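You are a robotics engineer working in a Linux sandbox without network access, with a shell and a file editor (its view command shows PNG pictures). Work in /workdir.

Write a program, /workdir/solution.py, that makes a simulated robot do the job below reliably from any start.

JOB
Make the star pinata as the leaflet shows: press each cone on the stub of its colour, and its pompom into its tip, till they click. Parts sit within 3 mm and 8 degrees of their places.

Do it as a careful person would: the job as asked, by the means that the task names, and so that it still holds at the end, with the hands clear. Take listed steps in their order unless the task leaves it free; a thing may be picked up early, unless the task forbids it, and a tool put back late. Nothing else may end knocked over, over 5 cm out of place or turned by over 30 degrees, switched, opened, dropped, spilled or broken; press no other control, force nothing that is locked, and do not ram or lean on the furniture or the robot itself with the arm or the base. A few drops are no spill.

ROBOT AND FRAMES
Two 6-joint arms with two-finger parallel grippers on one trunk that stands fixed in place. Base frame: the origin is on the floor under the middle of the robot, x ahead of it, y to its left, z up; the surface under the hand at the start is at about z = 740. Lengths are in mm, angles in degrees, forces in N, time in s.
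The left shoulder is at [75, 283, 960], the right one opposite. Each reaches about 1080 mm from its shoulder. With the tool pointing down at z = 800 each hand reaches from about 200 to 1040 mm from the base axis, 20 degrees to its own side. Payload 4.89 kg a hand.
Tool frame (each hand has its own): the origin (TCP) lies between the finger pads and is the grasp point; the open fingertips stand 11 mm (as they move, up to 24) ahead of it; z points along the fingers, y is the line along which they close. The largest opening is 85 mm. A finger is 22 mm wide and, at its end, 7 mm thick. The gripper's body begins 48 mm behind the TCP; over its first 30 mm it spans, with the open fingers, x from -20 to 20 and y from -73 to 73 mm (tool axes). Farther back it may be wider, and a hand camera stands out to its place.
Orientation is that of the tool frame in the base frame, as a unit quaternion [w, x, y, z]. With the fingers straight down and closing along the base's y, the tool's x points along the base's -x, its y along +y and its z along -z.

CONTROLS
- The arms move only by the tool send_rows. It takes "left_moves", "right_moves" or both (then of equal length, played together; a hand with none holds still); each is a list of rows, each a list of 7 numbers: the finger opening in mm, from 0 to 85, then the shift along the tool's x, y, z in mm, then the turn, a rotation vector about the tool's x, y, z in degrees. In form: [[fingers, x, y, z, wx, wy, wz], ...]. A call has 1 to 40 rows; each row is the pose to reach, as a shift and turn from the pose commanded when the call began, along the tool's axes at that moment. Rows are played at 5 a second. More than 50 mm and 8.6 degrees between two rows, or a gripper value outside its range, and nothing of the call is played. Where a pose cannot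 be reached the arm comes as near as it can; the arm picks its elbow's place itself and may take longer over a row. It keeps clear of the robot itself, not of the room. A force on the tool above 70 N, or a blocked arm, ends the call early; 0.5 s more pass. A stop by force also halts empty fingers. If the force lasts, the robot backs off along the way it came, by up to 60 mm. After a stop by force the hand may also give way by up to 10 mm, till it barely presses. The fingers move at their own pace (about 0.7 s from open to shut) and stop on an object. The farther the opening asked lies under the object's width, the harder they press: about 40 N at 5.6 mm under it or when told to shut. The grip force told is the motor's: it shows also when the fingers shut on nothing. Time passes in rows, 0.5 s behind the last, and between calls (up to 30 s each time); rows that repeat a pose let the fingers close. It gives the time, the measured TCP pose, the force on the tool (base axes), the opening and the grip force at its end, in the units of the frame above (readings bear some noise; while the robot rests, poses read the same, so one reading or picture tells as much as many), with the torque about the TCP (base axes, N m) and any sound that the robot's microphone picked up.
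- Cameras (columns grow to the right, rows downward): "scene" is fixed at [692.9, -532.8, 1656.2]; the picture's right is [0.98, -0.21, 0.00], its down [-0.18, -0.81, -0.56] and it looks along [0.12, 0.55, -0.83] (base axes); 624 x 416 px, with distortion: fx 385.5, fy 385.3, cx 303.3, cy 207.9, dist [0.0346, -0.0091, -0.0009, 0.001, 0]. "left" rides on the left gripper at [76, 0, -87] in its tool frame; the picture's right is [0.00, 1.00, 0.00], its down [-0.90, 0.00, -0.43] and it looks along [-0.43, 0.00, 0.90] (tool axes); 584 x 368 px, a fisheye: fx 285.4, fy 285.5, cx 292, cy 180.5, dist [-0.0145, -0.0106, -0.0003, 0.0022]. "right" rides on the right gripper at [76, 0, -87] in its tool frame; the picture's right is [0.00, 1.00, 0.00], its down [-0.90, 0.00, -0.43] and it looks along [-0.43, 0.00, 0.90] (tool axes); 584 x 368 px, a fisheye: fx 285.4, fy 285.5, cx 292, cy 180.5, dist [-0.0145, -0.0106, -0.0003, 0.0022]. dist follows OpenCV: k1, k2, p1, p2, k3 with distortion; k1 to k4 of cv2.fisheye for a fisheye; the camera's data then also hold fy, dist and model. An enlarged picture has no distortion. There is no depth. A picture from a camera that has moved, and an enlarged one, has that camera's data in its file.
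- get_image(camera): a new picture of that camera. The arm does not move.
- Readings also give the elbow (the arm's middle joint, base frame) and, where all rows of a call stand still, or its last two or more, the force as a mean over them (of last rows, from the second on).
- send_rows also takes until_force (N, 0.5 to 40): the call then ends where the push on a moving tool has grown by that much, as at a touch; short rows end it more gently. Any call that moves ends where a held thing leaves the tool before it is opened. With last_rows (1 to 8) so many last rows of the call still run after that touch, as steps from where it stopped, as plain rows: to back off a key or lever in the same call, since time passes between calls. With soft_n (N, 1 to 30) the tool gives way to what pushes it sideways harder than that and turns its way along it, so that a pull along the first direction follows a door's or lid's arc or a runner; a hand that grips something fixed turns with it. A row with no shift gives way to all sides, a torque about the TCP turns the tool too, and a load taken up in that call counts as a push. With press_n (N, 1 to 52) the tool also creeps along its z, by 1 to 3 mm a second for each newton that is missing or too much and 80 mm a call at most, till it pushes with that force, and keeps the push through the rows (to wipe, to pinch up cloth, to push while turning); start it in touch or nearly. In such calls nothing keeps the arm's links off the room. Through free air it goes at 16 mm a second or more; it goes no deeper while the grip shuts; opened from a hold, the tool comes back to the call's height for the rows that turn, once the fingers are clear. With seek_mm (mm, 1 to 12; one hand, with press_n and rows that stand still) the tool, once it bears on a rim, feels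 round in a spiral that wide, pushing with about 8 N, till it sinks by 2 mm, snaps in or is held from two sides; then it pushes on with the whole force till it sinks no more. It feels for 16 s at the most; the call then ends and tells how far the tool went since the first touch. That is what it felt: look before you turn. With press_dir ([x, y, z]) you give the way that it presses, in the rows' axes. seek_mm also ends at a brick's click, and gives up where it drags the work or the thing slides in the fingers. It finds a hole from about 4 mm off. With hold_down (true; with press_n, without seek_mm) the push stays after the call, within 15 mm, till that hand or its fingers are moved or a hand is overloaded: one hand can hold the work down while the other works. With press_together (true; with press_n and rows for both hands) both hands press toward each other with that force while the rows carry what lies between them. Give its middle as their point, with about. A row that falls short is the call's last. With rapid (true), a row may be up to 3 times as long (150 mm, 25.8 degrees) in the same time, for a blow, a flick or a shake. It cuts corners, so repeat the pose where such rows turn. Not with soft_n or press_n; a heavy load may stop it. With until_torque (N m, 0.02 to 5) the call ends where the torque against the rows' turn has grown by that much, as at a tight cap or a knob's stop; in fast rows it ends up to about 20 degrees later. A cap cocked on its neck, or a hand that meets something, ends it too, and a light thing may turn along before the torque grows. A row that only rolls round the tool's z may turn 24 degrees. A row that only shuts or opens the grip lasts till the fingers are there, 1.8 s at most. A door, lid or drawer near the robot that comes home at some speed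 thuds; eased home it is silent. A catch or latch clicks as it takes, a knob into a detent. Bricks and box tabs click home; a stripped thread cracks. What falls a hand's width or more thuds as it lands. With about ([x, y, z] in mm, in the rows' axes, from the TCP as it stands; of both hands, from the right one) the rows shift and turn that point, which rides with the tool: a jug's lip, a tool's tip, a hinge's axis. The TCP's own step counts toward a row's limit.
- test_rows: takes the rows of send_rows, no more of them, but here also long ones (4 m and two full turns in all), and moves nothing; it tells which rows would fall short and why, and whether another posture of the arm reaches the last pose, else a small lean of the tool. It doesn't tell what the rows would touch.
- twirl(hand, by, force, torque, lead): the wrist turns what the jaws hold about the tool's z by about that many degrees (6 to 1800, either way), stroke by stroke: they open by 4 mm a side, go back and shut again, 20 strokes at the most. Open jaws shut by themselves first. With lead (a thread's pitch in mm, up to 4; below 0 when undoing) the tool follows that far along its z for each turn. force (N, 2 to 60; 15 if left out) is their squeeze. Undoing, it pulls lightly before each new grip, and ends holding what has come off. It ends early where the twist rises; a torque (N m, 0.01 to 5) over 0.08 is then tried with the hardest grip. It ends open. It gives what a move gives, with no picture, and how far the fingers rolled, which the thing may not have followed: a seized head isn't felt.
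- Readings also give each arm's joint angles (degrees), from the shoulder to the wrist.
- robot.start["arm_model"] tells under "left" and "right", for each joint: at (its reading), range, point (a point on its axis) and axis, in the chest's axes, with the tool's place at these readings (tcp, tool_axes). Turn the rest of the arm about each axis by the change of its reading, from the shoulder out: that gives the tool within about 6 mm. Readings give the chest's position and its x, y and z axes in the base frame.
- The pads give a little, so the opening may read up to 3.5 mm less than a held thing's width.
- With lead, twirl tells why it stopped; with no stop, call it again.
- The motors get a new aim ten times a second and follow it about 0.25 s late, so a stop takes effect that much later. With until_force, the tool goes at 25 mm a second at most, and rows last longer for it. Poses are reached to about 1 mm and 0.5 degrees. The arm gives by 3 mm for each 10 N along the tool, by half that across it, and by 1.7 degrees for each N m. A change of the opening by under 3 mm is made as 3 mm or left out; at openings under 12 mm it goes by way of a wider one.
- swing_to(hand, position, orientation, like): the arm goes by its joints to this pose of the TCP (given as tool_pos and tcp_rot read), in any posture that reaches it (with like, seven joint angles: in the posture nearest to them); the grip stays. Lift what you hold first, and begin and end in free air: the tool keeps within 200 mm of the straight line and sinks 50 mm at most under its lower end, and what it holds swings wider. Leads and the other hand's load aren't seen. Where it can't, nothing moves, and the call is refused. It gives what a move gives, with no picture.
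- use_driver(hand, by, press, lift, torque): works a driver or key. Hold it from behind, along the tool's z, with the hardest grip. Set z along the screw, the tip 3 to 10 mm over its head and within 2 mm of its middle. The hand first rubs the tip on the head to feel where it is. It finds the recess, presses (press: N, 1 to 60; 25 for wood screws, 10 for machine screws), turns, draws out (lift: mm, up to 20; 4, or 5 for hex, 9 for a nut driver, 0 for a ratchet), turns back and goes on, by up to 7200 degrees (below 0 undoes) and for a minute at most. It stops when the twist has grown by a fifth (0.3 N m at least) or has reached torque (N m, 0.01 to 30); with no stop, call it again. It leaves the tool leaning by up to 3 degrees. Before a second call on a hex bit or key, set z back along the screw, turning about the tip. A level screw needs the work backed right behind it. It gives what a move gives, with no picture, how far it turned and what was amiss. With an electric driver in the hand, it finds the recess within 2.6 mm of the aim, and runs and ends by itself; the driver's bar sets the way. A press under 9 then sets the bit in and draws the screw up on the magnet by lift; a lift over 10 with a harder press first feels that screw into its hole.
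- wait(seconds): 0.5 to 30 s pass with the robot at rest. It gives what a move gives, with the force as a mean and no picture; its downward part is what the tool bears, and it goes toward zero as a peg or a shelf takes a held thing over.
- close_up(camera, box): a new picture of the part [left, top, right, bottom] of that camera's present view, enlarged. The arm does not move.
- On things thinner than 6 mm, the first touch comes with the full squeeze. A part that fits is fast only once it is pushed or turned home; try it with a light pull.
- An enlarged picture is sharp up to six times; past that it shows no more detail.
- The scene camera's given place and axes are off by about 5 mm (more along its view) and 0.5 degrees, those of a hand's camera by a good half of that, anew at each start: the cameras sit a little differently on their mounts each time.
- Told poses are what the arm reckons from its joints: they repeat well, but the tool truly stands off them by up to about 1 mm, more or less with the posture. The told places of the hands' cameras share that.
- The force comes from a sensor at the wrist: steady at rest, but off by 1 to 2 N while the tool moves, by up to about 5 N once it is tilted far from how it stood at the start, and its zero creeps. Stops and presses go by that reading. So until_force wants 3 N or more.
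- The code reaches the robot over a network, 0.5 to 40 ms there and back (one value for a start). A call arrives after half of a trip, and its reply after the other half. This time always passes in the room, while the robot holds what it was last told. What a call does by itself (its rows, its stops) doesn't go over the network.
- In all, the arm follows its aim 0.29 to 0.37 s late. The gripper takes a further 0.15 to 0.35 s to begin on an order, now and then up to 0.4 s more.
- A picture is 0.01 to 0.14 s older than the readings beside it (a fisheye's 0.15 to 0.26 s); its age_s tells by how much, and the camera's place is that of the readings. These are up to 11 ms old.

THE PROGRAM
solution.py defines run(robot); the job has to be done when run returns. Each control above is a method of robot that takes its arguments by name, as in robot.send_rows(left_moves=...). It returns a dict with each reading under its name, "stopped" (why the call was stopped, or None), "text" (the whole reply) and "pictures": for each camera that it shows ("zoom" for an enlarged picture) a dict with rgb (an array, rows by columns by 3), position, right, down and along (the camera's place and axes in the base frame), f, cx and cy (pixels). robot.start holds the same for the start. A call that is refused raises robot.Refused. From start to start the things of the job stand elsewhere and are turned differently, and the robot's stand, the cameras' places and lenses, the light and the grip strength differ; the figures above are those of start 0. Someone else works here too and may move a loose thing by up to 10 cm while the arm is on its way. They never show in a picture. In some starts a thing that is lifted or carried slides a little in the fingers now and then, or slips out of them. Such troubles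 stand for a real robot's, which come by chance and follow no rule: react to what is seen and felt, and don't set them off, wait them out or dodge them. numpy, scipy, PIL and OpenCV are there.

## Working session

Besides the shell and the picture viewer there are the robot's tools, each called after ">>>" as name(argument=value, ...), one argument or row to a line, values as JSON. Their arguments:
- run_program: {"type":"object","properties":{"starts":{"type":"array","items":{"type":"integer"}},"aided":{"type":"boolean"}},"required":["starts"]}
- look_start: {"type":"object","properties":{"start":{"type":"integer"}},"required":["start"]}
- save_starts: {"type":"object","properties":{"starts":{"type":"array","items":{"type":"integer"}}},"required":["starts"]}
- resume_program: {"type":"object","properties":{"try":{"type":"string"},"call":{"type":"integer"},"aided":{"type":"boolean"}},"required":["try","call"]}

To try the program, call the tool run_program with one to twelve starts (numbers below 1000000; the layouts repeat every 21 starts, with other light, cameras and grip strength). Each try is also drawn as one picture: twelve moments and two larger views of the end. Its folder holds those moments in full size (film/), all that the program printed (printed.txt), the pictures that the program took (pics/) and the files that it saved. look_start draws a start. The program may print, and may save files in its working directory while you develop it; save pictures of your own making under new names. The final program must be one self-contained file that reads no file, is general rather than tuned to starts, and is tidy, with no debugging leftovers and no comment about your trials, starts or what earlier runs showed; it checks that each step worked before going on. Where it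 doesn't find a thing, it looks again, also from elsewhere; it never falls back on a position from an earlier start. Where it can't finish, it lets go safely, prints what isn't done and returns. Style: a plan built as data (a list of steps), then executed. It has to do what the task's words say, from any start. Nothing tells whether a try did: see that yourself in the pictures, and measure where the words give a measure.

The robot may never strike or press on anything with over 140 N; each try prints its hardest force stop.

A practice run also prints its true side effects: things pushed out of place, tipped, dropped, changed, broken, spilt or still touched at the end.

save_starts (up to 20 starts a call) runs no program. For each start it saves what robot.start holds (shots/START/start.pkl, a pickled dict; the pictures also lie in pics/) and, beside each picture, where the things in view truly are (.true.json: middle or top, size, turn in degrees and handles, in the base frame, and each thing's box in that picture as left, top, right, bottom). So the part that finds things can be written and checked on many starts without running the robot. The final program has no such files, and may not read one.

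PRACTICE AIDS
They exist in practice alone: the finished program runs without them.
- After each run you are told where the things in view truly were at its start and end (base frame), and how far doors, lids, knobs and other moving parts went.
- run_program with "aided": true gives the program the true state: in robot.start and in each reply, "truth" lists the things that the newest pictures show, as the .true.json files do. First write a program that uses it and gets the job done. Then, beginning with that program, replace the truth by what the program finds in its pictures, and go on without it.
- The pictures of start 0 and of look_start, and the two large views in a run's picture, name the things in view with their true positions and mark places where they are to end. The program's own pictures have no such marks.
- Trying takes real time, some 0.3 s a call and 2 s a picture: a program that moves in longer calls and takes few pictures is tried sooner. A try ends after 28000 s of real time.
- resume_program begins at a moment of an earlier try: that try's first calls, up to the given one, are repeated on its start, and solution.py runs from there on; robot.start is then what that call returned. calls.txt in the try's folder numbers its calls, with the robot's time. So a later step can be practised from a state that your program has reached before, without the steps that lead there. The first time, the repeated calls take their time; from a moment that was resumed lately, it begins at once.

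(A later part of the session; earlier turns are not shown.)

```bash
cd /workdir; cat src/50_plan.py
```

```text
# ------------------------------------------------------------------ planning

class World:
    """What is known of the things on the table. A part is named (kind, colour)."""

    def __init__(self):
        self.pot, self.fitted, self.loose = None, [], {}
        self.boards, self.leaflet, self.table = {}, None, None
        self.height = TABLE + POT_HEIGHT  # of the pot's middle
        self.failed = []  # tool poses of grasps that were blocked or came up empty

    def upright(self, pot):
        """The pot's pose as it stands on the table."""
        return pot_pose(pot.p[0], pot.p[1], azimuth_of(pot.R[:, 0]), self.height)

    def seat(self, part):
        """The pose of a part that is home."""
        return self.pot.times(stub_pose(part[1], SEAT[part[0]]))

    def joint(self, part):
        """Where a part first meets what takes it."""
        seat = self.seat(part)
        return seat.p + seat.z * (OVERLAP["cone"] if part[0] == "cone" else -BALL_FLAT)

    def ground(self, point):
        """The level of what lies under a point."""
        return max([TABLE] + [pose.p[2] for kind, pose in self.boards.items()
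                              if np.abs(pose.inverse().apply(point)[:2]).max() < BOARDS[kind][0] / 2])

    def inland(self, point):
        """How far a point lies inside the table's edge."""
        return cv2.pointPolygonTest(self.table, (float(point[0]), float(point[1])), True)

    def solids(self, skip=(), hands=(), floor=TABLE):
        solids = Solids(floor)
        if self.pot and "pot" not in skip:
            solids.add_pot(self.pot, [part for part in self.fitted if part not in skip])
        for part, pose in self.loose.items():
            if part not in skip:
                solids.add_part(part[0], pose)
        for kind, pose in self.boards.items():
            side, thickness = BOARDS[kind]
            solids.boxes.append((pose.backed(thickness / 2), np.array([side, side, thickness]) / 2))
        if self.leaflet:
            solids.boxes.append(self.leaflet)
        for hand in hands:
            solids.balls += list(hand.bulk())
        return solids

    def covers(self):
        """Convex bodies that stand in the way of a look for loose parts."""
        bodies = [piece.points * 1.06 for piece in pot_pieces(self.fitted)]
        bodies += [sphere(100) * (POT_RADIUS + 5), revolve([(-POT_HEIGHT, POT_RADIUS + 2), (-50.0, 25.0)])]
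        bodies = [self.pot.apply(points) for points in bodies]
        if self.leaflet:
            pose, half = self.leaflet
            bodies.append(pose.apply(list(itertools.product(*zip(-half, half)))))
        return bodies


def within_reach(arm, pose):
    """The pose, drawn towards the arm's base as far as it takes to reach it."""
    inward = unit((arm.base - pose.p) * [1, 1, 0])
    return next((pose.shifted(inward * by) for by in range(0, 301, 20) if arm.reaches(pose.shifted(inward * by))), None)


def rest_pose(hand):
    return Pose(np.array([500.0, 400.0 * hand.arm.side, 1100.0]), frame(-UP, heading(180)))


def room_at(hand, solids, poses, gap, least=0.0, slack=0.0):
    """The least clearance of hand and arm at the poses, or the first one under least; -inf out of reach."""
    room = math.inf
    for pose in poses:
        room = min(room, solids.clearance(hand.balls(pose, gap)) if hand.arm.reaches(pose, slack) else -math.inf)
        if room < least:
            break
    return room


def find_route(hand, goal, opening, solids):
    """Poses to pass on a clear way to the goal, the goal included; None if there is none."""
    start, gaps = hand.pose, {round(hand.gap), round(opening)}

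    def room(pose, gaps):
        if not hand.arm.reaches(pose, 4.0):
            return -math.inf
        return min(solids.clearance(hand.balls(pose, each, hand.load)) for each in gaps)

    # Near its ends a way may be as tight as they are.
    ends = [(pose.p, max(min(tight - 1.5, 0.6 * tight), -30)) for pose, tight in ((start, room(start, gaps)), (goal, room(goal, [opening])))]
    known = {}

    def clear(a, b):
        if (id(a), id(b)) not in known:
            at, count = hand.arm.path(a, b, 20.0, 8.0)
            known[id(a), id(b)] = all(room(pose, gaps) > min(15, *(tight + 0.12 * norm(pose.p - p) for p, tight in ends))
                                      for pose in map(at, np.linspace(0, 1, count + 1)[1:]))
        return known[id(a), id(b)]

    def raised(pose, height):
        return pose if pose.p[2] > height - 20 else within_reach(hand.arm, Pose(np.r_[pose.p[:2], height], pose.R))

    def rows(route):
        return sum(5 + hand.arm.path(a, b, 42.0, 7.5)[1] for a, b in zip([start] + route, route))

    def way_out(pose):
        ways = [-pose.z, UP] + [heading(azimuth, 25) for azimuth in range(0, 360, 45)]
        return pose.shifted(70 * max(ways, key=lambda way: sum(min(room(pose.shifted(by * way), gaps), by) / by for by in (10, 30, 70))))

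    if clear(start, goal):
        return [goal]
    routes, rest = [], rest_pose(hand)
    leave, arrive = way_out(start), way_out(goal)
    for height in (900, 960, 1020, 1080, 1140):
        up, down = raised(start, height), raised(goal, height)
        routes += [[up], [down], [up, down], [leave, down], [up, arrive], [up, rest, down],
                   [leave, raised(leave, height), down], [leave, raised(leave, height), raised(arrive, height), arrive]]
    routes = [[pose for pose, before in zip(route, [start] + route) if pose is not before and pose is not goal] + [goal]
              for route in routes + [[leave], [arrive], [leave, arrive]] if all(route)]
    if hand.load:  # what is carried stays over the table
        routes = [route for route in routes if min(pose.p[0] for pose in route) > min(start.p[0], goal.p[0]) - 50]
    return next((route for route in sorted(routes, key=rows) if all(map(clear, [start] + route, route))), None)


def viewpoints(hand, target, wishes, solids, rolls=(0, 45, -45, 90, -90, 135, -135)):
    """Tool poses, best first, for a look at the target; wishes are (cost, direction, distance)."""
    now, toward = hand.pose, unit((hand.arm.base - target) * [1, 1, 0]) - 0.5 * UP
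    options = []
    for cost, direction, distance in wishes:
        hindrance = max(0.0, 16 - solids.distance(target + np.outer(np.arange(40, distance, 10), direction)).min()) / 8
        for roll in rolls:
            pose = hand.aim(target, direction, distance, spin(direction * roll) @ toward)
            if hand.arm.reaches(pose):
                effort = abs(hand.arm.roll(pose) - hand.arm.roll(now)) + angle(pose.z, now.z) + norm(pose.p - now.p) / 6
                options.append((cost + hindrance + effort / 250, pose))
    ranked = (pose for _, pose in sorted(options, key=lambda option: option[0]))
    return (pose for pose in ranked if room_at(hand, solids, [pose], hand.gap) > 20)


def load_pose(tool, pose):
    """A part's pose in the tool frame, with its free roll set so that its x faces the hand."""
    held = tool.inverse().times(pose)
    return Pose(held.p, frame(held.z, -UP - [0.01, 0, 0]))


def pinched_width(kind, load):
    """The width at which the pads meet a part that has this pose in the tool frame."""
    if kind == "pompom":
        return 2 * BALL
    pad = np.array(list(itertools.product(np.linspace(-11, 11, 23), [load.p[1]], fingertip(40) - np.arange(38))))
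    x, y, s = load.inverse().apply(pad).T
    return 2 * math.sqrt(max(0.0, (np.interp(s, *zip(*CONE), left=0.0, right=0.0) ** 2 - x * x - y * y).max()))


def setting_pose(world, part, load, hand, helper, width, near=None):
    """(cost, tool pose with the load at its seat) that leaves room and lets both cameras see; or None.

    A pose near an earlier choice may be somewhat tighter, so that small corrections stay small.
    """
    slack, least, opening = (3.0, 0.0, width + RELEASE) if near else (0.0, 2.0, width + RELEASE)
    kind, seat, joint = part[0], world.seat(part), world.joint(part)
    if pinched_width(kind, load) > 2 * cone_radius(17):
        return None  # fingers on a cone's collar slide under the push; on its taper they wedge
    solids, eye = world.solids(hands=[helper]), helper.pose.times(helper.mount).p
    sight = joint + seat.z * (80 if kind == "cone" else 20) + np.outer(np.arange(8, 140, 4.0), unit(eye - joint))
    options, best = [], None
    turns = np.arange(-180, 180, 10) + (azimuth_of(seat.R.T @ near.times(load).R[:, 0]) if near else 0)
    for turn in turns:
        tool = Pose(seat.p, seat.R @ spin([0, 0, turn])).times(load.inverse())
        if tool.z[2] < -0.05 and hand.arm.reaches(tool, slack):
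            joints, own = hand.arm.joints(tool), unit(tool.times(hand.mount).p - joint)
            apart = angle(own, eye - joint)
            cost = angle(tool.z, -UP) / 120 + abs(joints[5]) / 400 + abs(joints[4] - 90) / 150 + hand.arm.strain(tool) / 2
            cost += max(0, 55 - min(apart, 180 - apart)) / 25 + (kind == "pompom") * max(0, 55 - angle(own, seat.z)) / 25
            options.append((cost + (norm(spin_of(near.R.T @ tool.R)) / 25 if near else 0), tool))
    for cost, tool in sorted(options, key=lambda option: option[0]):
        if best and cost > best[0]:
            break
        outside = tool.shifted(seat.z * (OVERLAP[kind] + STANDOFF))
        room = room_at(hand, solids, [tool, outside, tool.backed(25), tool.backed(50)], opening, least, 5.0)
        if room > least and solids.clearance(placed(hand_balls(width), tool)) > least - 0.5:
            skin = outside.apply(hand_balls(opening)[::3, :3])
            cost += max(0, 6 - room) / 10 + max(0, 8 - np.linalg.norm(skin[:, None] - sight, axis=2).min()) / 6
            best = (cost, tool) if not best or cost < best[0] else best
    return best


Grasp = namedtuple("Grasp", "cost tool opening width direct")


def grasp_options(kind, pose):
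    """Ways to pinch a part across its axis: (cost, tool pose, opening, width at the pads, the way's name)."""
    axis, down = pose.z, frame(pose.z, -UP)[:, 0]
    upright = angle(axis, UP) < 25
    rolls = range(-180, 180, 15) if upright else (0, 10, -10, 20, -20, 32, -32, 45, -45)
    # A spot is (place on the axis, its way ahead of the tool's origin, its way off the pads' middle, cost).
    if kind == "cone":
        leans, easiest = ((28, 36, 45, 60), 36) if upright else ((50, 60, 68, 76, 85, 95, 105, 120), 76)
        spots = ((38, 12, 0, 0.0), (38, 17, 0, 0.3), (52, 17, 0, 0.7), (52, 20, 0, 1.2), (14, 14, 0, 0.2))
        twists, margins = (180,) if upright else (0, 180), ((7.0, 0.0), (4.0, 0.5))
    else:
        leans, easiest = ((0, 14, 28), 28) if upright else ((40, 53, 66, 80, 95, 110), 66)
        spots = ((0, 18, 0, 0.0), (0, 20, 0, 0.4), (0, 20, 4.5, 1.0), (0, 20, -4.5, 1.0), (0, 21.5, 0, 2.5))
        twists = (180, 0) if upright else (180, 168, -168, 155, -155, 135, -135, 110, -110, 90, -90, 60, -60, 25, -25, 0)
        margins = ((5.0, 0.0), (3.0, 0.5))
    for lean, roll in itertools.product(leans, rolls):
        side, c, s = spin(axis * roll) @ down, math.cos(math.radians(lean)), math.sin(math.radians(lean))
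        plain = frame(side * s - axis * c, axis * s + side * c)
        tilt = angle(plain[:, 2], -UP)
        for twist in twists if tilt < 60 else ():
            axes = plain @ spin([0, 0, twist])
            cost = abs(lean - easiest) / 60 + tilt / 100 + min(abs(wrap(twist - twists[0])) / 50, 0.6)
            cost += 0 if upright else abs(roll) / 50
            if kind == "cone":  # seen along its axis, a cone mirrors the table and loses its colour
                cost += max(0, 38 - angle(axes @ EYE, axis)) / 25
            for (place, ahead, off, spot_cost), (margin, tight_cost) in itertools.product(spots, margins):
                width = 2 * (cone_radius(place - 11) if kind == "cone" else BALL)
                tool = Pose(pose.p + axis * place - axes @ [off, 0, ahead], axes)
                yield cost + spot_cost + tight_cost, tool, width + 2 * margin, width, (lean, twist, place, ahead, off)


def choose_grasp(world, part, pose, hand, helper=None, steady=False):
    """The best clear grasp; it is direct if the part can be set on from it while the helper looks on."""
    solids, itself = world.solids(skip=[part], hands=[hand.rig.other(hand)]), Solids(-math.inf)
    itself.add_part(part[0], pose)
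    now, turns, settings, options, best = hand.pose, {}, {}, [], None
    for cost, tool, *rest in grasp_options(part[0], pose):
        if id(tool.R) not in turns:
            turns[id(tool.R)] = angle(tool.z, now.z) + abs(hand.arm.roll(tool) - hand.arm.roll(now))
        cost += sum(1.5 for other in world.failed if norm(other.p - tool.p) < 12 and abs(other.R[:, 1] @ tool.R[:, 1]) > 0.9)
        options.append((cost + turns[id(tool.R)] / (60 if steady else 900), tool, *rest))
    for cost, tool, opening, width, way in sorted(options, key=lambda option: option[0]):
        if best and cost > best.cost:
            break
        fingers = placed(hand_balls(opening), tool)
        if solids.clearance(fingers[fingers[:, 3] == 0]) < 1.5 or itself.clearance(fingers) < 1.5:
            continue
        poses = [tool.backed(by) for by in (0, 12, 30, APPROACH)]
        room = min(room_at(hand, solids, poses, opening), room_at(hand, solids, [tool, tool.shifted(LIFT * UP)], width - 2),
                   itself.clearance(placed(hand_balls(width), tool)) + 4)
        if room < 1.5:
            continue
        cost += 0.3 * max(0, 4 - room) + 0.1 * max(0, 7 - room_at(hand, solids, poses[:1], opening))
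        cost += 0 if steady else hand.arm.strain(tool) / 2
        if helper and way not in settings and (not best or cost < best.cost):
            settings[way] = setting_pose(world, part, load_pose(tool, pose), hand, helper, width - 2)
        cost += 0 if not helper else settings[way][0] if settings.get(way) else 3.0
        if not best or cost < best.cost:
            best = Grasp(cost, tool, opening, width, bool(settings.get(way)))
    return best


def landing_poses(world, hand, worker):
    """Tool poses, best first, that lay the held part on a free spot in the worker's easy reach."""
    (kind, _), load = hand.load
    around, solids = world.solids(floor=-math.inf), world.solids(hands=[hand.rig.other(hand)])
    spots = np.array(list(itertools.product(np.arange(640, 960, 20.0), np.arange(-600, 601, 20.0), [TABLE + 15])))
    free = around.distance(spots) - (60 if kind == "cone" else 28)
    far = np.linalg.norm((spots - worker.arm.base)[:, :2], axis=1)
    off = worker.arm.side * (spots[:, 1] - world.pot.p[1])
    inland = np.array([world.inland(spot) for spot in spots])
    costs = (np.maximum(0, 40 - free) / 20 + np.maximum(0, far - 780) / 50 + np.maximum(0, 230 - off) / 40
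             + np.maximum(0, 120 - inland) / 30 + np.linalg.norm(spots - hand.pose.p, axis=1) / 500)
    rests = [(-11.0, 46.0), (90.0, 0.0)] if kind == "cone" else [(24.0, 0.0), (0.0, 0.0), (-20.0, 0.0), (60.0, 0.0)]
    options = []
    for index in [i for i in np.argsort(costs) if free[i] > 12 and inland[i] > 70][:6]:
        home = azimuth_of(worker.arm.base - spots[index]) + (0 if kind == "cone" else 180)
        for (order, (rise, middle)), azimuth, roll in itertools.product(enumerate(rests), range(-180, 180, 30), range(-90, 91, 15)):
            axis = heading(home + azimuth, rise)
            pose = Pose(spots[index] - axis * middle, frame(axis, UP + 1e-2 * heading(home + azimuth + 180)) @ spin([0, 0, roll]))
            lowest = placed(part_balls(kind), pose)
            tool = pose.shifted(UP * (TABLE + 1.0 - (lowest[:, 2] - lowest[:, 3]).min())).times(load.inverse())
            if angle(tool.z, -UP) < 55:
                options.append((costs[index] + 0.6 * order + angle(tool.z, -UP) / 60 + max(0, abs(azimuth) - 60) / 90, tool))
    ranked = (tool for _, tool in sorted(options, key=lambda option: option[0]))
    return (tool for tool in ranked
            if room_at(hand, solids, [tool, tool.backed(APPROACH), tool.shifted(LIFT * UP)], hand.gap + RELEASE) > 1.5)


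def choose_station(world, kind, hands):
    """Where the pot serves best: in both hands' reach and away from the parts of this kind."""
    pot = world.pot.p
    others, leaflet = world.solids(skip=["pot"], floor=-math.inf), Solids(-math.inf)
    leaflet.boxes = [world.leaflet] if world.leaflet else []
    waiting = np.array([pose.p + pose.z * 40 * (kind == "cone") for part, pose in world.loose.items() if part[0] == kind] or [pot + 999])

    def room(points):
        return np.minimum(others.distance(points - UP * (POT_HEIGHT - 5)) - POT_RADIUS, others.distance(points) - 90)

    spots = np.array(list(itertools.product(np.arange(660, 860, 10.0), np.arange(-200, 201, 10.0), [pot[2]])))
    apart = np.linalg.norm((spots[:, None] - waiting)[..., :2], axis=2).min(1)
    costs = (np.maximum(0, 250 - apart) + 1.2 * np.abs(spots[:, 0] - 750) + 0.15 * np.linalg.norm(spots - pot, axis=1)
             + 2 * np.maximum(0, 35 - room(spots)) + 3 * np.maximum(0, 220 - leaflet.distance(spots + 60 * UP)))
    for spot in spots[np.argsort(costs)]:
        above = Pose(np.r_[spot[:2], pot[2] + 215], frame(-UP, heading(180)))
        way = room(np.linspace(pot, spot, 12))
        if (way[-1] > 10 and way.min() > min(6, way[0] - 1) and world.inland(spot) > POT_RADIUS + 25
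                and all(hand.arm.reaches(above) for hand in hands)):
            return spot
    return None


def pot_grip(world, azimuth):
    """(tool pose, width, way down) for a hold on the top stub or its cone; the camera faces the azimuth."""
    capped = ("cone", TOP) in world.fitted
    height, width, way = (SEAT["cone"] + 27, 2 * cone_radius(27), 70.0) if capped else (FLANGE[1][0] + 1.5, 2 * PLUG[0][1], 40.0)
    return Pose(world.pot.p + UP * (height + fingertip(width)), frame(-UP, heading(azimuth))), width, way


def pot_path(pot, place, turn, tool):
    """Tool poses that slide the held pot to a place and turn it by so many degrees."""
    count = max(2, math.ceil(max(norm(place - pot.p) / 18, abs(turn) / 7.5)))
    grip = pot.inverse().times(tool)
    return [slid(pot, np.r_[(place - pot.p)[:2], turn] * t).times(grip) for t in eased(count)]


def follows(arm, poses):
    """Whether the arm reaches all poses without its last joint passing its stop."""
    return all(map(arm.reaches, poses)) and np.abs(np.diff([arm.roll(pose) for pose in poses])).max(initial=0) < 60


def backing_pose(world, part, helper, worker):
    """The tool pose at which the shut fingers touch the end of the spike opposite the part's; or None."""
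    colour = RING[(RING.index(part[1]) + 3) % 6]
    length = max([PLUG[-1][0]] + [SEAT[kind] + OUTER_END[kind] for kind in SEAT if (kind, colour) in world.fitted])
    end, solids = world.pot.times(stub_pose(colour, length + fingertip(0))), world.solids(hands=[worker])
    poses = [helper.arm.rolled(end.p, -end.z, roll) for roll in range(-150, 151, 15)]
    poses.sort(key=lambda pose: abs(helper.arm.roll(pose) - helper.arm.roll(helper.pose)))
    return next((pose for pose in poses if helper.arm.reaches(pose.backed(-GIVE * max(PUSHES)))
                 and room_at(helper, solids, [pose.backed(by) for by in (12, CLEAR)], 0) > 9), None)


def watching_wishes(part, side):
    """From where the helper best sees a part being set on by the hand of this side."""
    azimuth, rise = (225, 25) if part[1] == TOP else (SERVING + 90, 38)
    return [(abs(aside) / 60 + higher / 40 + (distance - 260) / 200, heading(side * (azimuth + aside), rise + higher), distance)
            for aside in (0, 15, -15, 30) for higher in (0, 12) for distance in (260, 310)]


def finding_wishes(kind, pose, arm):
    """From where a loose part is best seen: from well above, and a cone from its side."""
    home, nearest = azimuth_of(arm.base - pose.p), 250 if kind == "cone" else 200
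    return [(abs(aside) / 150 + abs(rise - 58) / 60 + farther / 150 + (kind == "cone") * abs(heading(home + aside, rise) @ pose.z),
             heading(home + aside, rise), nearest + farther)
            for aside in range(-90, 91, 30) for rise in (58, 75) for farther in (0, 70, 150)]
```

```bash
cd /workdir; sed -n 1,300p src/60_work.py
```

```text
# ------------------------------------------------------------------ the work

def name_of(part):
    return f"the {part[1]} {part[0]}"


def middle_of(part, pose):
    return pose.p + pose.z * CONE[-1][0] / 2 * (part[0] == "cone")


def misfit(pose, seat, along=0.0):
    """How far a point on a part's axis lies beside its seat's axis, how far out the part is, and its lean."""
    return (norm(seat.inverse().apply(pose.p + along * pose.z)[:2]), float((pose.p - seat.p) @ seat.z), angle(pose.z, seat.z))


class Maker:
    """Carries out the plan's steps. A step raises Trouble unless it is seen or felt to have worked."""

    def __init__(self, robot):
        self.rig, self.world = Rig(robot), World()
        self.hands = list(self.rig.hands.values())
        self.overview = []  # the pictures of the last survey
        self.holder, self.spot = None, None  # the hand that holds the pot, the pot's place for the work
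        self.lookout, self.watched = None, None  # from where the helper last watched a joint, and that joint

    # -------------------------------------------------------------- moving about

    def solids_for(self, hand):
        return self.world.solids(hands=[self.rig.other(hand)])

    def go(self, hand, goal, opening=None, settle=1):
        """Takes a clear way to the goal; tells whether there was one."""
        route = find_route(hand, goal, hand.gap if opening is None else opening, self.solids_for(hand))
        if route:
            hand.opening = hand.opening if opening is None else opening
            if not hand.move(*route, settle=settle):
                raise Trouble(f"the {hand.side} hand was stopped on its way")
        return bool(route)

    def travel(self, hand, goal, opening=None, settle=1):
        """Goes to the goal, if need be after the other hand has made way."""
        if self.go(hand, goal, opening, settle):
            return
        other = self.rig.other(hand)
        if other is self.holder or other.load or not self.go(other, rest_pose(other)) or not self.go(hand, goal, opening, settle):
            raise Trouble(f"the {hand.side} hand finds no clear way")

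    def park(self, hand):
        """Takes the hand out of the way, unless it is."""
        self.let_go(hand)
        if hand.pose.p[1] * hand.arm.side < 330 or hand.pose.p[2] < 1050:
            self.travel(hand, rest_pose(hand), settle=0)

    def view_from(self, hand, target, wishes, **options):
        """Goes to the best place from which the camera sees the target; tells whether there was one."""
        places = viewpoints(hand, target, wishes, self.solids_for(hand), **options)
        return any(self.go(hand, pose, VIEWING, settle=2) for pose in itertools.islice(places, 6))

    # -------------------------------------------------------------- looking

    def survey(self):
        """Finds everything on the table, from further places too as long as something is missing."""
        self.overview = []
        for places in SURVEYS:
            for hand in self.hands:
                self.park(self.rig.other(hand))
                for x, y in places:
                    pose = Pose(np.array([x, y * hand.arm.side, 1150.0]), frame(heading(0, -86), heading(180)))
                    if self.go(hand, within_reach(hand.arm, pose), 85.0, settle=2):
                        self.overview.append(hand.look())
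            if self.notice() and len(self.world.loose) + len(self.world.fitted) == len(PARTS):
                return
        if not self.notice():
            raise Trouble("the pot is not in sight")

    def notice(self):
        """Reads the survey's pictures; tells whether they show the pot."""
        world = self.world
        pot = find_pot(self.overview, world.fitted, world.height)
        if pot is None:
            return False
        world.pot = pot
        world.leaflet = world.leaflet or find_leaflet(self.overview)
        world.table = find_table(self.overview) if world.table is None else world.table
        views = [view.without(world.covers()) for view in self.overview]
        found = {part: find_part(views, *part) for part in PARTS if part not in world.fitted}
        world.loose = {part: pose for part, (score, pose) in found.items() if score > 0.4}
        for kind in BOARDS:
            places = [pose.p for part, pose in world.loose.items() if part[0] == kind]
            near = world.boards[kind].p if kind in world.boards else np.median(places, axis=0) if places else None
            board = None if near is None else find_board(views, kind, near)
            if board:
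                world.boards[kind] = board
        return world.table is not None

    def calibrate(self):
        """Learns how the hand cameras sit on their mounts, from views of the pot."""
        world, views = self.world, []
        for hand in self.hands:
            self.park(self.rig.other(hand))
            side, home = hand.arm.side, azimuth_of(hand.arm.base - world.pot.p)
            for aside, rise, distance, roll in CALIBRATION:
                wishes = [(farther / 50 + higher / 10, heading(home + side * aside, rise + higher), distance + farther)
                          for farther in (0, 50) for higher in (0, 12)]
                if self.view_from(hand, world.pot.p, wishes, rolls=(side * roll,)):
                    views.append(hand.look(world.pot.p + 12 * UP, 88))
        pot, errors = fit_cameras(views, world.pot)
        agreeing = [view.side for view in views if pot_likeness(view, pot, []) > 0.88]
        if len(agreeing) < len(views) or any(agreeing.count(hand.side) < 3 for hand in self.hands):
            raise Trouble("the views of the pot do not agree")
        for hand in self.hands:
            hand.mount_error = errors[hand.side]
        for view in self.overview:
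            view.correct(errors[view.side])
        world.height = pot.p[2]
        self.notice()
        world.pot = pot

    def locate_pot(self, hand):
        """Finds the pot anew from where the hand is."""
        world = self.world
        view = hand.look(world.pot.p + 15 * UP, 135 if world.fitted else 95)
        pot = world.upright(world.pot)
        pot = slid(pot, fit_outlines([view], [pot_pieces(world.fitted)], lambda x: [slid(pot, x)], [5, 5, 5], (7, 3, 1.5)))
        if pot_likeness(view, pot, world.fitted) < 0.6:
            view = hand.look()
            pot = find_pot([view], world.fitted, world.height)
            if pot is None or pot_likeness(view, pot, world.fitted) < 0.6:
                raise Trouble("the pot is not where it was")
        world.pot = pot

    def locate(self, part, views):
        """Finds a loose part and its neighbours in close views; gives the views that agree on it."""
        world = self.world
        score, pose = find_part(views, *part, prior=world.loose[part])
        if len(views) > 1 and (score < 0.5 or any((likeness([view], rough_pieces(*part), pose) or 1) < 0.45 for view in views)):
            return self.locate(part, views[-1:])
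        if score < 0.5:
            return []
        world.loose[part] = pose
        for other, before in list(world.loose.items()):
            if other != part and norm(before.p - pose.p) < 260:
                score, now = find_part(views, *other, prior=before)
                if score > 0.6 and norm(now.p - before.p) < 140:
                    world.loose[other] = now
            now = world.loose[other]
            if other[0] == "pompom" and norm(now.p - pose.p) < 60:
                world.loose[other] = resting_pompom(views, other[1], now.p, world.ground(now.p))
        return views

    def joint_views(self, hand):
        """A picture by this hand and one by the other of the held part at its joint."""
        part, load = hand.load
        target = (self.world.joint(part) + middle_of(part, hand.pose.times(load))) / 2
        return [each.look(target, 80 if part[0] == "cone" else 45) for each in (hand, self.rig.other(hand))]

    def measure(self, hand):
        """Finds the held part and the pot anew; tells whether both were seen."""
        world, (part, load) = self.world, hand.load
        poses = find_held(self.joint_views(hand), part, hand.pose.times(load), hand.pose, world.upright(world.pot), world.fitted)
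        if poses:
            hand.load, world.pot = (part, load_pose(hand.pose, poses[0])), poses[1]
        return bool(poses)

    def way_left(self, hand):
        """How far the held part, which has been slid on, still is from its seat."""
        world, (part, load) = self.world, hand.load
        views = self.joint_views(hand)
        pose, world.pot = fit_joint(views, part, hand.pose.times(load), world.upright(world.pot), world.fitted)
        beside, out, _ = misfit(pose, world.seat(part))
        return out if beside < 4 and (likeness(views, part_pieces(*part), pose) or 0) > 0.45 else math.inf

    # -------------------------------------------------------------- the pot

    def hold(self, hand, azimuth):
        """Takes the pot by its top, with the camera towards the azimuth."""
        world = self.world
        tool, width, way = pot_grip(world, azimuth)
        if hand is self.holder:
            if angle(hand.pose.R[:, 0], tool.R[:, 0]) < 5:
                return
            self.holder = None
            hand.set_gap(width + 18)
            if not hand.move(tool, turn=20.0):
                raise Trouble("the hand was stopped at the pot")
        else:
            for _ in range(3):
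                self.travel(hand, tool.shifted(way * UP), width + 18, settle=2)
                self.locate_pot(hand)
                tool = pot_grip(world, azimuth)[0]
                if norm((tool.p - hand.pose.p)[:2]) < 8:
                    break
            above = hand.pose
            if not hand.move(tool.shifted((way - 8) * UP), tool, step=5.0, until_force=7):
                hand.move(above)
                raise Trouble("the hand met something at the pot")
        hand.set_gap(width - SQUEEZE["cone"] - 0.7 if ("cone", TOP) in world.fitted else 0)
        self.holder = hand
        if not hand.firm_up() or abs(hand.gap - width) > 4.5:
            raise Trouble("the fingers did not shut on the pot")

    def let_go(self, hand):
        if hand is self.holder:
            _, width, way = pot_grip(self.world, 0)
            hand.set_gap(width + 18)
            self.holder = None
            hand.move(hand.pose.shifted(way * UP), step=25.0, settle=0)

    def shift_pot(self, hand, place, turn):
        """Slides the pot to a place and turns it by so many degrees."""
        world, other = self.world, self.rig.other(hand)
        yaw = azimuth_of(world.pot.R[:, 0]) + turn
        self.let_go(other)
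        swept = Solids()
        for share in np.linspace(0, 1, 13):
            swept.add_pot(slid(world.pot, np.r_[(place - world.pot.p)[:2], turn] * share), world.fitted)
        swept.balls += [np.r_[p, 125.0] for p in np.linspace(world.pot.p, place, 3) + 200 * UP]
        if swept.clearance(other.balls(other.pose, other.gap)) < 15:
            self.park(other)
        azimuths = [180 - turn / 2 + aside for aside in (0, 30, -30, 60, -60, 90, -90)]
        for azimuth in [azimuth_of(hand.pose.R[:, 0])] * (hand is self.holder) + azimuths:
            tool = pot_grip(world, azimuth)[0]
            if follows(hand.arm, [tool] + pot_path(world.pot, place, turn, tool)):
                break
        else:
            raise Trouble("the pot is out of reach")
        self.hold(hand, azimuth)
        turn += wrap(yaw - turn - azimuth_of(world.pot.R[:, 0]))
        grip, path = hand.pose.inverse().times(world.pot), pot_path(world.pot, place, turn, hand.pose)
        middle = len(path) // 2 if abs(turn) > 140 else 0  # a call's rows stay under half a turn
        done = hand.play(path[:middle]) and hand.play(path[middle:] + path[-1:] * 2)
        world.pot = world.upright(hand.pose.times(grip))
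        if not done:
            raise Trouble("the pot would not move")
        self.locate_pot(hand)
        if norm((world.pot.p - place)[:2]) > 12 or abs(wrap(azimuth_of(world.pot.R[:, 0]) - yaw)) > 8:
            raise Trouble("the pot did not follow the hand")

    def station(self, kind):
        """Slides the pot to where both hands can work at it, clear of the parts of this kind."""
        world = self.world
        self.spot = choose_station(world, kind, self.hands)
        if self.spot is None:
            raise Trouble("there is no free place for the pot")
        if norm((self.spot - world.pot.p)[:2]) > 15:
            sides = [pose.p[1] - world.pot.p[1] for part, pose in world.loose.items() if part[0] == kind]
            hands = self.hands[::-1] if sum(sides) > 0 else self.hands
            hand = next((hand for hand in hands if hand.arm.reaches(pot_grip(world, 180)[0].shifted(80 * UP))), hands[0])
            # A pot that is pulled straight by its top tips over; one that turns meanwhile slides lightly.
            places = np.linspace(world.pot.p, self.spot, 1 + math.ceil(norm(self.spot - world.pot.p) / 40))
            for place, turn in zip(places[1:], itertools.cycle((100.0, -100.0))):
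                self.shift_pot(hand, place, turn)

    def present(self, part, hand):
        """The other hand turns the part's joint towards this hand, and gets ready to watch it."""
        world, helper, side = self.world, self.rig.other(hand), hand.arm.side
        self.let_go(hand)
        if self.spot is None or norm((self.spot - world.pot.p)[:2]) > 25:
            self.station(part[0])
        if part[1] != TOP:
            turn = wrap(side * SERVING + 60 * RING.index(part[1]) - azimuth_of(world.pot.R[:, 0]))
            if abs(turn) > 6:
                self.shift_pot(helper, world.pot.p, turn)
        self.let_go(helper)
        self.watch(part, hand)

    def watch(self, part, hand):
        """Takes the other hand to where its camera sees the part's joint from the side, unless it is there."""
        helper, joint, wishes = self.rig.other(hand), self.world.joint(part), watching_wishes(part, hand.arm.side)
        if self.lookout and norm(joint - self.watched) < 12:
            if norm(self.lookout.p - helper.pose.p) < 5 or self.go(helper, self.lookout, VIEWING, settle=2):
                return
        if not self.view_from(helper, joint, wishes, rolls=(0, 45, -45)):
            if not hand.load:
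                self.park(hand)
            if not self.view_from(helper, joint, wishes):
                raise Trouble("there is no place to watch from")
        self.lookout, self.watched = helper.pose, joint

    def watch_anew(self, hand):
        """Takes the other hand to a place with another sight of the held part; tells whether there was one."""
        helper, (part, load) = self.rig.other(hand), hand.load
        middle, axis = middle_of(part, hand.pose.times(load)), self.world.seat(part).z
        sight = helper.pose.times(helper.mount).p - middle
        ways = [heading(azimuth, rise) for azimuth in range(0, 360, 20) for rise in (20, 35, 50, 65)]
        wishes = [(abs(way @ axis) + angle(way, sight) / 100, way, 270) for way in ways
                  if 22 < angle(way, sight) < 80 and abs(way @ axis) < 0.45]
        if not self.view_from(helper, middle, wishes, rolls=(0, 45, -45)):
            return False
        self.lookout = helper.pose
        return True

    # -------------------------------------------------------------- the parts

    def look_for(self, part, hand, views):
        """Adds a picture from where the hand is to the views of a loose part, and finds it in them."""
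        world = self.world
        close = hand.look(middle_of(part, world.loose[part]), 85 if part[0] == "cone" else 50)
```

```bash
cd /workdir; sed -n 301,600p src/60_work.py; cat work/dev_tail.py; cat work/t20.py
```

```text
        views = self.locate(part, views[-2:] + [close.without(world.covers())])
        if not views and not self.locate(part, [hand.look().without(world.covers())]):
            raise Trouble(f"{name_of(part)} is not where it was")
        return views

    def approach(self, part, hand, helper):
        """Brings the hand before a loose part, looking till it is sure of it; gives the grasp, or None."""
        world, views, grasp = self.world, [], None
        for _ in range(6):
            pose = world.loose[part]
            if grasp and not self.go(hand, grasp.tool.backed(APPROACH), grasp.opening, settle=2):
                world.failed.append(grasp.tool)
                grasp = None
            if not grasp:
                wishes = [wish for wish in finding_wishes(part[0], pose, hand.arm)
                          if all(angle(wish[1], view.camera.p - pose.p) > 25 for view in views)]
                if not self.view_from(hand, middle_of(part, pose), wishes):
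                    return None
            before, views = grasp, self.look_for(part, hand, views)
            grasp = choose_grasp(world, part, world.loose[part], hand, helper, steady=bool(before)) if views else None
            if len(views) > 1:
                if grasp is None:
                    return None
                ready = grasp.tool.backed(APPROACH)
                if norm(ready.p - hand.pose.p) < 30 and norm(spin_of(ready.R.T @ hand.pose.R)) < 25:
                    self.travel(hand, ready, grasp.opening, settle=0)
                    return grasp
        raise Trouble(f"the views of {name_of(part)} do not agree")

    def take(self, part, hand, grasp):
        """Goes in, shuts the fingers on the part and lifts it."""
        world, ready = self.world, hand.pose
        hand.move(grasp.tool, step=5.0, until_force=5)
        if norm(hand.pose.p - grasp.tool.p) < 2.5:
            load = load_pose(hand.pose, world.loose[part])
            width = pinched_width(part[0], load)
            hand.set_gap(width - SQUEEZE[part[0]])
            if hand.firm_up() and abs(hand.gap - width) < 4.5:
                hand.load = (part, load)
                del world.loose[part]
                hand.move(hand.pose.shifted(LIFT * UP), step=14.0, settle=0)
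                return self.check_load(hand)
            hand.set_gap(max(grasp.opening, hand.gap + 6))
        world.failed.append(grasp.tool)
        hand.move(ready, step=15.0)
        raise Trouble(f"the fingers did not get round {name_of(part)}")

    def check_load(self, hand):
        """Makes sure that the hand still has its load."""
        if not hand.firm_up():
            part, hand.load = hand.load[0], None
            raise Trouble(f"{name_of(part)} slipped out of the fingers")

    def release(self, hand):
        """Lets go of the load and backs off; gives the pose at which it was left."""
        pose, hand.load = hand.pose.times(hand.load[1]), None
        hand.set_gap(hand.gap + RELEASE + 1)
        hand.move(hand.pose.backed(APPROACH), step=14.0, settle=0)
        return pose

    def put_down(self, hand, worker):
        """Lays the held part on a free spot where the worker can take it well."""
        world, part = self.world, hand.load[0]
        for tool in itertools.islice(landing_poses(world, hand, worker), 6):
            if self.go(hand, tool.shifted(25 * UP)):
                self.check_load(hand)
                hand.move(tool.shifted(-5 * UP), step=3.0, settle=0, until_force=4)
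                world.loose[part] = self.release(hand)
                return
        raise Trouble(f"there is no place to put {name_of(part)} down")

    def fetch(self, part, hand):
        """Takes the part so that it can be set on; one that lies badly is first laid elsewhere."""
        world, helper = self.world, self.rig.other(hand)
        for _ in range(4):
            grasp = self.approach(part, hand, helper)
            if grasp:
                self.take(part, hand, grasp)
                if grasp.direct:
                    return
                self.put_down(hand, hand)
            else:
                self.free(part, hand)
                self.present(part, hand)
        raise Trouble(f"{name_of(part)} can't be taken well")

    def free(self, part, worker):
        """Gets a part that the worker can't take into the open, or else one of its neighbours out of the way."""
        world, helper = self.world, self.rig.other(worker)
        self.park(helper)

        def apart(other):
            return norm(middle_of(other, world.loose[other]) - middle_of(part, world.loose[part]))

        near = [other for other in sorted(world.loose, key=apart) if apart(other) < 130]
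        for other, hand in itertools.product(near[:4], (worker, helper)):
            if choose_grasp(world, other, world.loose[other], hand):
                self.park(self.rig.other(hand))
                grasp = self.approach(other, hand, None)
                if grasp:
                    self.take(other, hand, grasp)
                    return self.put_down(hand, worker)
        self.spot = None
        raise Trouble(f"{name_of(part)} is out of the fingers' reach")

    def line_up(self, part, hand):
        """Brings the held part before its joint, correcting by both cameras; gives the tool's pose for its seat."""
        world, helper, kind = self.world, self.rig.other(hand), part[0]
        lead, near, tolerance = (0.0, STANDOFF, 3.0) if kind == "cone" else (-PEG_END, 5.0, 1.0)
        setting, aligned = None, False
        for standoff in [STANDOFF] + [near] * 6:
            setting = setting_pose(world, part, hand.load[1], hand, helper, hand.gap, setting and hand.pose)
            if setting is None:
                raise Trouble(f"{name_of(part)} lies badly in the fingers")
            goal = setting[1].shifted(world.seat(part).z * (OVERLAP[kind] + standoff))
            if aligned and norm(spin_of(goal.R.T @ hand.pose.R)) < 8:
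                hand.move(goal, step=4.0, turn=3.0)
                return setting[1]
            self.travel(hand, goal, settle=2)
            self.check_load(hand)
            if not self.measure(hand):
                self.locate_pot(helper)
                if not (self.watch_anew(hand) and self.measure(hand)):
                    raise Trouble(f"{name_of(part)} is not seen before its joint")
            beside, out, lean = misfit(hand.pose.times(hand.load[1]), world.seat(part), lead)
            aligned = beside < tolerance and lean < 4 and abs(out - OVERLAP[kind] - near) < 4
        raise Trouble(f"{name_of(part)} does not line up")

    def set_on(self, part, hand):
        """Slides the held part on, presses it till it clicks, and only then lets go of it."""
        world = self.world
        for _ in range(3):
            self.watch(part, hand)
            tool = self.line_up(part, hand)
            before, clicks = hand.pose, self.rig.clicks
            hand.move(tool, step=2.5, until_force=5)
            out = self.way_left(hand)
            if self.rig.clicks == clicks and out < 6:
                self.press(part, hand, out)
            if self.rig.clicks > clicks:
                world.fitted.append(part)
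                self.release(hand)
                return
            hand.move(before, step=4.0)
        raise Trouble(f"{name_of(part)} does not click")

    def press(self, part, hand, out):
        """Pushes the held part, which is so far out, till it clicks; the other hand pushes on the far side of the pot."""
        rig, helper = self.rig, self.rig.other(hand)
        axis = self.world.seat(part).z
        ways = {hand: -axis}
        if part[1] != TOP:
            tool = backing_pose(self.world, part, helper, hand)
            if tool is None:
                raise Trouble("there is no room behind the pot")
            self.travel(helper, tool.backed(8), 0.0, settle=0)
            helper.move(tool.backed(-1), step=2.0, until_force=3)
            ways[helper] = tool.z
        clicks, start, rest = rig.clicks, hand.pose.p, {each: each.force for each in ways}

        def push_with(force, most):
            lacking = {each: force - (rest[each] - each.force) @ way for each, way in ways.items()}
            rig.nudge({each: way * min(lacking[each] * GIVE, most) for each, way in ways.items()})

        for force in PUSHES:
            push_with(force, 3.5)
            if rig.clicks > clicks or (start - hand.pose.p) @ axis > out + 4:
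                break
        push_with(0, 0)
        if helper in ways:
            helper.move(helper.pose.backed(CLEAR), step=20.0, settle=0)

    def check(self, part, hand):
        """Makes sure by eye that a part that has clicked sits at its place."""
        world, (kind, colour) = self.world, part
        for again in (False, True):
            middle = middle_of(part, world.seat(part))
            if again and not self.view_from(hand, middle, finding_wishes(kind, world.seat(part), hand.arm)):
                break
            view = hand.look(middle, 110 if kind == "cone" else 60)
            others = [each for each in world.fitted if each != part]
            pose, pot = fit_joint([view], part, world.seat(part), world.upright(world.pot), others)
            seat = pot.times(stub_pose(colour, SEAT[kind]))
            aside = norm(cross(pose.p - seat.p, unit(view.camera.p - seat.p)))  # one picture tells little of depth
            seen = (likeness([view], part_pieces(*part), pose) or 0) > 0.55
            if seen and aside < 3 and (kind == "pompom" or angle(pose.z, seat.z) < 8):
                world.pot = world.upright(pot)
                return
        if not seen:
            world.fitted.remove(part)
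        raise Trouble(f"{name_of(part)} is not seen at its place")

    def fit(self, kind, colour):
        """Puts one part on and presses it till it clicks."""
        world, part = self.world, (kind, colour)
        if part not in world.fitted + list(world.loose):
            raise Trouble(f"{name_of(part)} is not in sight")
        hand = self.hands[bool(world.loose.get(part, world.pot).p[1] < world.pot.p[1])]
        if part not in world.fitted:
            self.present(part, hand)
            self.fetch(part, hand)
            self.set_on(part, hand)
        self.check(part, hand)

    def inspect(self):
        """Looks once more at the finished star."""
        world, missing = self.world, set(PARTS)
        for hand in self.hands:
            self.park(self.rig.other(hand))
            home = azimuth_of(hand.arm.base - world.pot.p)
            wishes = [(abs(rise - 62) / 20 + distance / 200, heading(home, rise), distance) for rise in (62, 50) for distance in (400, 340)]
            if self.view_from(hand, world.pot.p + 40 * UP, wishes, rolls=(0,)):
                self.locate_pot(hand)
                view = hand.look(world.pot.p + 40 * UP, 200)
                missing -= {part for part in PARTS if (likeness([view], part_pieces(*part), world.seat(part)) or 0) > 0.3}
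        if missing:
            raise Trouble(" and ".join(map(name_of, sorted(missing))) + " can't be seen on the star")

    # -------------------------------------------------------------- after trouble

    def clear_hands(self):
        """Leaves both hands empty and out of the way."""
        for hand in self.hands:
            if hand.load and not hand.grips:
                hand.load = None
            if hand.load:
                self.park(self.rig.other(hand))
                self.put_down(hand, hand)
        for hand in sorted(self.hands, key=lambda hand: hand is self.holder):
            self.park(hand)

    def recover(self):
        self.clear_hands()
        self.survey()


def carry_out(maker, step):
    """Tries a step, after trouble again with a fresh look; tells whether it worked."""
    name, *arguments = step
    for attempt in range(ATTEMPTS):
        try:
            if attempt:
                maker.recover()
            getattr(maker, name)(*arguments)
            return True
        except Trouble as trouble:
            print(f"{' '.join(step)}: {trouble}")
    return False


def run(robot):
    maker = Maker(robot)
    left = list(itertools.dropwhile(lambda step: carry_out(maker, step), PLAN))
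    try:
        maker.clear_hands()
    except Trouble as trouble:
        print(f"The hands are not clear: {trouble}")
    print("Not done: " + ", ".join(" ".join(step) for step in left) if left else "The star pinata is finished.")


# ================================================================== development wrapper (not part of the program)
import base64, pickle, time, traceback, zlib
np.set_printoptions(precision=1, suppress=True, linewidth=200)
DEV = dict(n=0, depth=0, replies=[], notes=[], truth={}, maker=None)
RESUME = None
STEPS = None


def plain(x):
    if isinstance(x, Pose): return ("__pose", x.p, x.R)
    if isinstance(x, dict): return {k: plain(v) for k, v in x.items()}
    if isinstance(x, (list, tuple)): return type(x)(plain(v) for v in x) if type(x) in (list, tuple) else [plain(v) for v in x]
    return x


def unplain(x):
    if isinstance(x, tuple) and len(x) == 3 and isinstance(x[0], str) and x[0] == "__pose": return Pose(x[1], x[2])
    if isinstance(x, dict): return {k: unplain(v) for k, v in x.items()}
    if type(x) in (list, tuple): return type(x)(unplain(v) for v in x)
    return x


def snapshot(m):
    return plain(dict(world=dict(vars(m.world)), holder=m.holder and m.holder.side, clicks=m.rig.clicks,
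                      maker={k: v for k, v in vars(m).items() if k not in ("rig", "world", "hands", "overview", "holder")},
                      state={k: v for k, v in m.rig.state.items() if k not in ("pictures", "truth", "text")},
                      hands={h.side: dict({k: v for k, v in vars(h).items() if k not in ("rig", "arm", "lens")},
                                          lens=dict(h.lens, rgb=h.lens["rgb"].shape)) for h in m.hands}))


def restore(robot, snap):
    snap = unplain(snap)
    for side, h in snap["hands"].items():
        h["lens"]["rgb"] = np.zeros(h["lens"]["rgb"], np.uint8)

    class Proxy:
        start = dict(snap["state"], pictures={s: h["lens"] for s, h in snap["hands"].items()})
        def __getattr__(self, name): return getattr(robot, name)
    m = Maker(Proxy())
    vars(m.world).update(snap["world"]); vars(m).update(snap["maker"]); m.rig.clicks = snap["clicks"]
    for side, h in snap["hands"].items(): vars(m.rig.hands[side]).update(h)
    m.holder = snap["holder"] and m.rig.hands[snap["holder"]]
    return m


def log(*a): print("  " * DEV["depth"] + " ".join(str(x) for x in a))


def brief(x):
    if isinstance(x, Grasp): return f"Grasp(cost {x.cost:.1f} {brief(x.tool)} open {x.opening:.0f} direct {x.direct})"
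    if isinstance(x, Pose): return f"<{x.p} z az {azimuth_of(x.z):.1f} tilt {angle(x.z, UP):.1f} x az {azimuth_of(x.R[:, 0]):.1f}>"
    if isinstance(x, Hand): return x.side
    if isinstance(x, View): return f"view{getattr(x, 'n', '')}"
    if isinstance(x, (list, tuple)): return "(" + ", ".join(brief(v) for v in x[:4]) + (", ..." if len(x) > 4 else "") + ")"
    if isinstance(x, (float, np.floating)): return f"{x:.2f}"
    return str(x)


_call = Rig.call
def call(self, name, **a):
    r = _call(self, name, **a)
    DEV["n"] += 1
    DEV["replies"].append((DEV["n"], name, a, {k: ({c: {q: w for q, w in p.items() if q != "rgb"} for c, p in v.items()} if k == "pictures" else v) for k, v in r.items()}))
    for t in r.get("truth", []): DEV["truth"][t["name"]] = (DEV["n"], t)
    if name == "send_rows":
      for side in [q for q in ("left", "right") if q + "_moves" in a]:
        rows = a[side + "_moves"]
        opts = {k: v for k, v in a.items() if not k.endswith("_moves") and k != "press_dir"}
        notes = [l for l in r["text"].splitlines() if not l.startswith(("clock", "left_", "right_", "chest", "left joints", "right joints"))]
        log(f"#{DEV['n']} t{r['clock']:.0f} {side[0].upper()} {len(rows)} rows {opts or ''} -> {np.array(r[side + '_tool_pos'])} F{np.array(r[side + '_force'])} gap {r[side + '_finger_gap']}/{r[side + '_gripper_force']:.0f} of {rows[-1][0]:.1f}", *[n[:150] for n in notes])
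    else:
        log(f"#{DEV['n']} {name} {a.get('camera', '')}")
    return r
Rig.call = call

_init = View.__init__
def init(self, *a):
    _init(self, *a); self.n = DEV["n"]
View.__init__ = init


def truth_of(name):
    n, t = DEV["truth"].get(name, (None, None))
    return "" if t is None else f"[truth #{n} {np.array(t['centre'])} tilt {t['tilt']} yaw {t['yaw']}]"


def traced(f, after=None, quiet=False):
    def g(*a, **k):
        if not quiet: log(f.__name__, *[brief(x) for x in a if not isinstance(x, Maker)]); DEV["depth"] += 1
        t = time.process_time()
        try: r = f(*a, **k)
        finally: DEV["depth"] -= not quiet
        if after: log("=", f.__name__, after(r, *a), f"({time.process_time() - t:.1f}s)")
        return r
    g.__name__ = f.__name__
    return g


def pot_line(r, m, *a):
    return f"{m.world.pot.p} yaw {wrap(azimuth_of(m.world.pot.R[:, 0]) - 120):.1f} " + truth_of("papered pinata pot")


def part_line(part, pose):
    return f"{part[1]} {part[0]} mid {pose.p + pose.z * (45.9 if part[0] == 'cone' else -7)} az {azimuth_of(pose.z):.0f} tilt {angle(pose.z, UP):.0f} " + truth_of(f"{part[1]} {part[0]}")


for _n in ("survey", "station", "present", "fetch", "take", "put_down", "free", "set_on", "press", "check", "watch", "watch_anew", "hold", "recover", "inspect"):
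    setattr(Maker, _n, traced(getattr(Maker, _n)))
Maker.calibrate = traced(Maker.calibrate, lambda r, m: f"{m.world.height:.1f} " + " ".join(str(h.mount_error * [1, 1, 1, 10, 10, 10]) for h in m.hands))
Maker.notice = traced(Maker.notice, lambda r, m: "no pot" if not r else pot_line(r, m) + "".join("\n        " + part_line(*i) for i in m.world.loose.items())
                      + "".join(f"\n        {k} board {brief(b)} " + truth_of(k + " board") for k, b in m.world.boards.items())
                      + f"\n        leaflet {m.world.leaflet and brief(m.world.leaflet[0])}", True)
Maker.locate_pot = traced(Maker.locate_pot, pot_line, True)
Maker.locate = traced(Maker.locate, lambda r, m, part, views: f"{len(r)}/{len(views)} views " + part_line(part, m.world.loose[part])
                      + " like " + brief([likeness([v], rough_pieces(*part), m.world.loose[part]) for v in views]), True)
_measure = Maker.measure
def measure(m, hand):
    part, pose = hand.load[0], hand.pose.times(hand.load[1]); t = time.process_time()
    DEV["notes"].append(("measure", DEV["n"] + 1, plain(dict(load=hand.load, pot=m.world.pot, fitted=list(m.world.fitted)))))
    ok = _measure(m, hand); r = hand.pose.times(hand.load[1])
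    log("= measure", "unseen" if not ok else f"seat {m.world.seat(part).inverse().apply(r.p)} lean {angle(r.z, m.world.seat(part).z):.1f}"
        + (f" peg {m.world.seat(part).inverse().apply(r.p - PEG_END * r.z)}" if part[0] == "pompom" else "")
        + f" moved {r.p - pose.p} {angle(r.z, pose.z):.1f} | " + part_line(part, r) + " | pot " + pot_line(r, m), f"({time.process_time() - t:.1f}s)")
    return ok
Maker.measure = measure
Maker.way_left = traced(Maker.way_left, lambda r, m, hand: f"{r:.1f} pot " + pot_line(r, m), True)
_call2 = Rig.call
def call2(self, name, **a):
    m = DEV["maker"]
    if m and name == "send_rows":
        DEV["notes"].append(("world", DEV["n"] + 1, plain(dict(pot=m.world.pot, fitted=list(m.world.fitted), loose=dict(m.world.loose),
                             loads={h.side: h.load for h in m.hands}))))
    return _call2(self, name, **a)
Rig.call = call2
pot_likeness = traced(pot_likeness, lambda r, *a: brief(r), True)
choose_grasp = traced(choose_grasp, lambda r, w, part, pose, *a: brief(r) + ("" if r is None else " load " + brief(load_pose(r.tool, pose))), True)
_route = find_route
def find_route(*a):
    t = time.process_time(); r = _route(*a); t = time.process_time() - t
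    if r is None or t > 1: log("= find_route", r and len(r), f"({t:.1f}s)")
    return r

_carry_out = carry_out
def carry_out(maker, step):
    index = PLAN.index(step)
    print(f"==== step {index} {step} after call {DEV['n']} wall {time.strftime('%H:%M:%S')}")
    if not DEV.get("offline"):
        pickle.dump(dict(snapshot(maker), n=DEV["n"], index=index), open(f"state_{index:02d}.pkl", "wb"))
    return _carry_out(maker, step)


_run = run
def run(robot):
    global Maker
    first = 0
    if RESUME:
        snap = pickle.loads(zlib.decompress(base64.b64decode(RESUME)))
        maker, first, DEV["n"] = restore(robot, snap), snap["index"], snap["n"]
    else:
        maker = Maker(robot)
        for t in robot.start.get("truth", []): DEV["truth"][t["name"]] = (0, t)
    DEV["maker"] = maker
    try:
        if "experiment" in globals():
            maker.rig.state.update({k: v for k, v in robot.start.items() if k != "pictures"})
            return experiment(maker)
        steps = PLAN[first:] if STEPS is None else [PLAN[i] for i in STEPS]
        left = list(itertools.dropwhile(lambda step: carry_out(maker, step), steps))
        if not DEV.get("offline"):
            index = PLAN.index(steps[-1]) + 1
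            pickle.dump(dict(snapshot(maker), n=DEV["n"], index=index), open(f"state_{index:02d}.pkl", "wb"))
        if STEPS is None: maker.clear_hands()
        print("LEFT", left)
    except Exception:
        print(traceback.format_exc())
    finally:
        if not DEV.get("offline"): pickle.dump(DEV["replies"], open("replies.pkl", "wb")); pickle.dump(DEV["notes"], open("notes.pkl", "wb"))


_fit_joint = fit_joint
def fit_joint(views, part, pose, pot, fitted):
    r = _fit_joint(views, part, pose, pot, fitted)
    if len(views) == 1: log("= fit_joint", brief(misfit(r[0], r[1].times(stub_pose(part[1], SEAT[part[0]])))), "pot moved", r[1].p - pot.p)
    log("  like", brief([likeness([v], part_pieces(*part), r[0]) for v in views]), "taker",
        brief([likeness([v], [Piece(stub_pose(part[1], SEAT["cone"]).apply(TAKER[part[0]]), part[1])], r[1]) for v in views]))
    return r
exec(open('/workdir/work/replay.py').read())
for name,part,pairs in (('030_start7',('pompom','orange'),[101,104]),('030_start1',('pompom','orange'),[91,94]),('030_start4',('pompom','orange'),[86,89]),('030_start7',('cone','orange'),[60]),('029_start0',('cone','yellow'),[257])):
    R=Run(name)
    for n in pairs:
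        m=offline(R,n); W=m.world; side=R.rep[n][1]['camera']; tool=R.hand(side,n)[0]
        t=R.truth(n+1,part[1]+' '+part[0]); ax=heading(azimuth_of(W.seat(part).z),90-t['tilt']); pose=Pose(np.array(t['centre'])-ax*(45.9 if part[0]=='cone' else -7),frame(ax))
        views=[R.view(n),R.view(n+1)]
        r=find_held(views,part,pose,tool,W.pot,W.fitted)
        taker=stub_pose(part[1],SEAT['cone']).apply(TAKER[part[0]])
        print(name,n,r is not None,[likeness([v],[Piece(taker,part[1])],r[1]) for v in views], find_held(views,part,pose,tool,slid(W.pot,[25,10,5]),W.fitted) is not None)
R=Run('030_start7'); m=offline(R,93); W=m.world
vs=[R.view(93),R.view(95)]
for k in (1,2):
    s,p=find_part(vs[:k],'pompom','orange',prior=W.loose['pompom','orange']); q=resting_pompom(vs[:k],'orange',p.p,W.ground(p.p)); print(p.p,q.p-7*q.z,azimuth_of(q.z),angle(q.z,UP))
```

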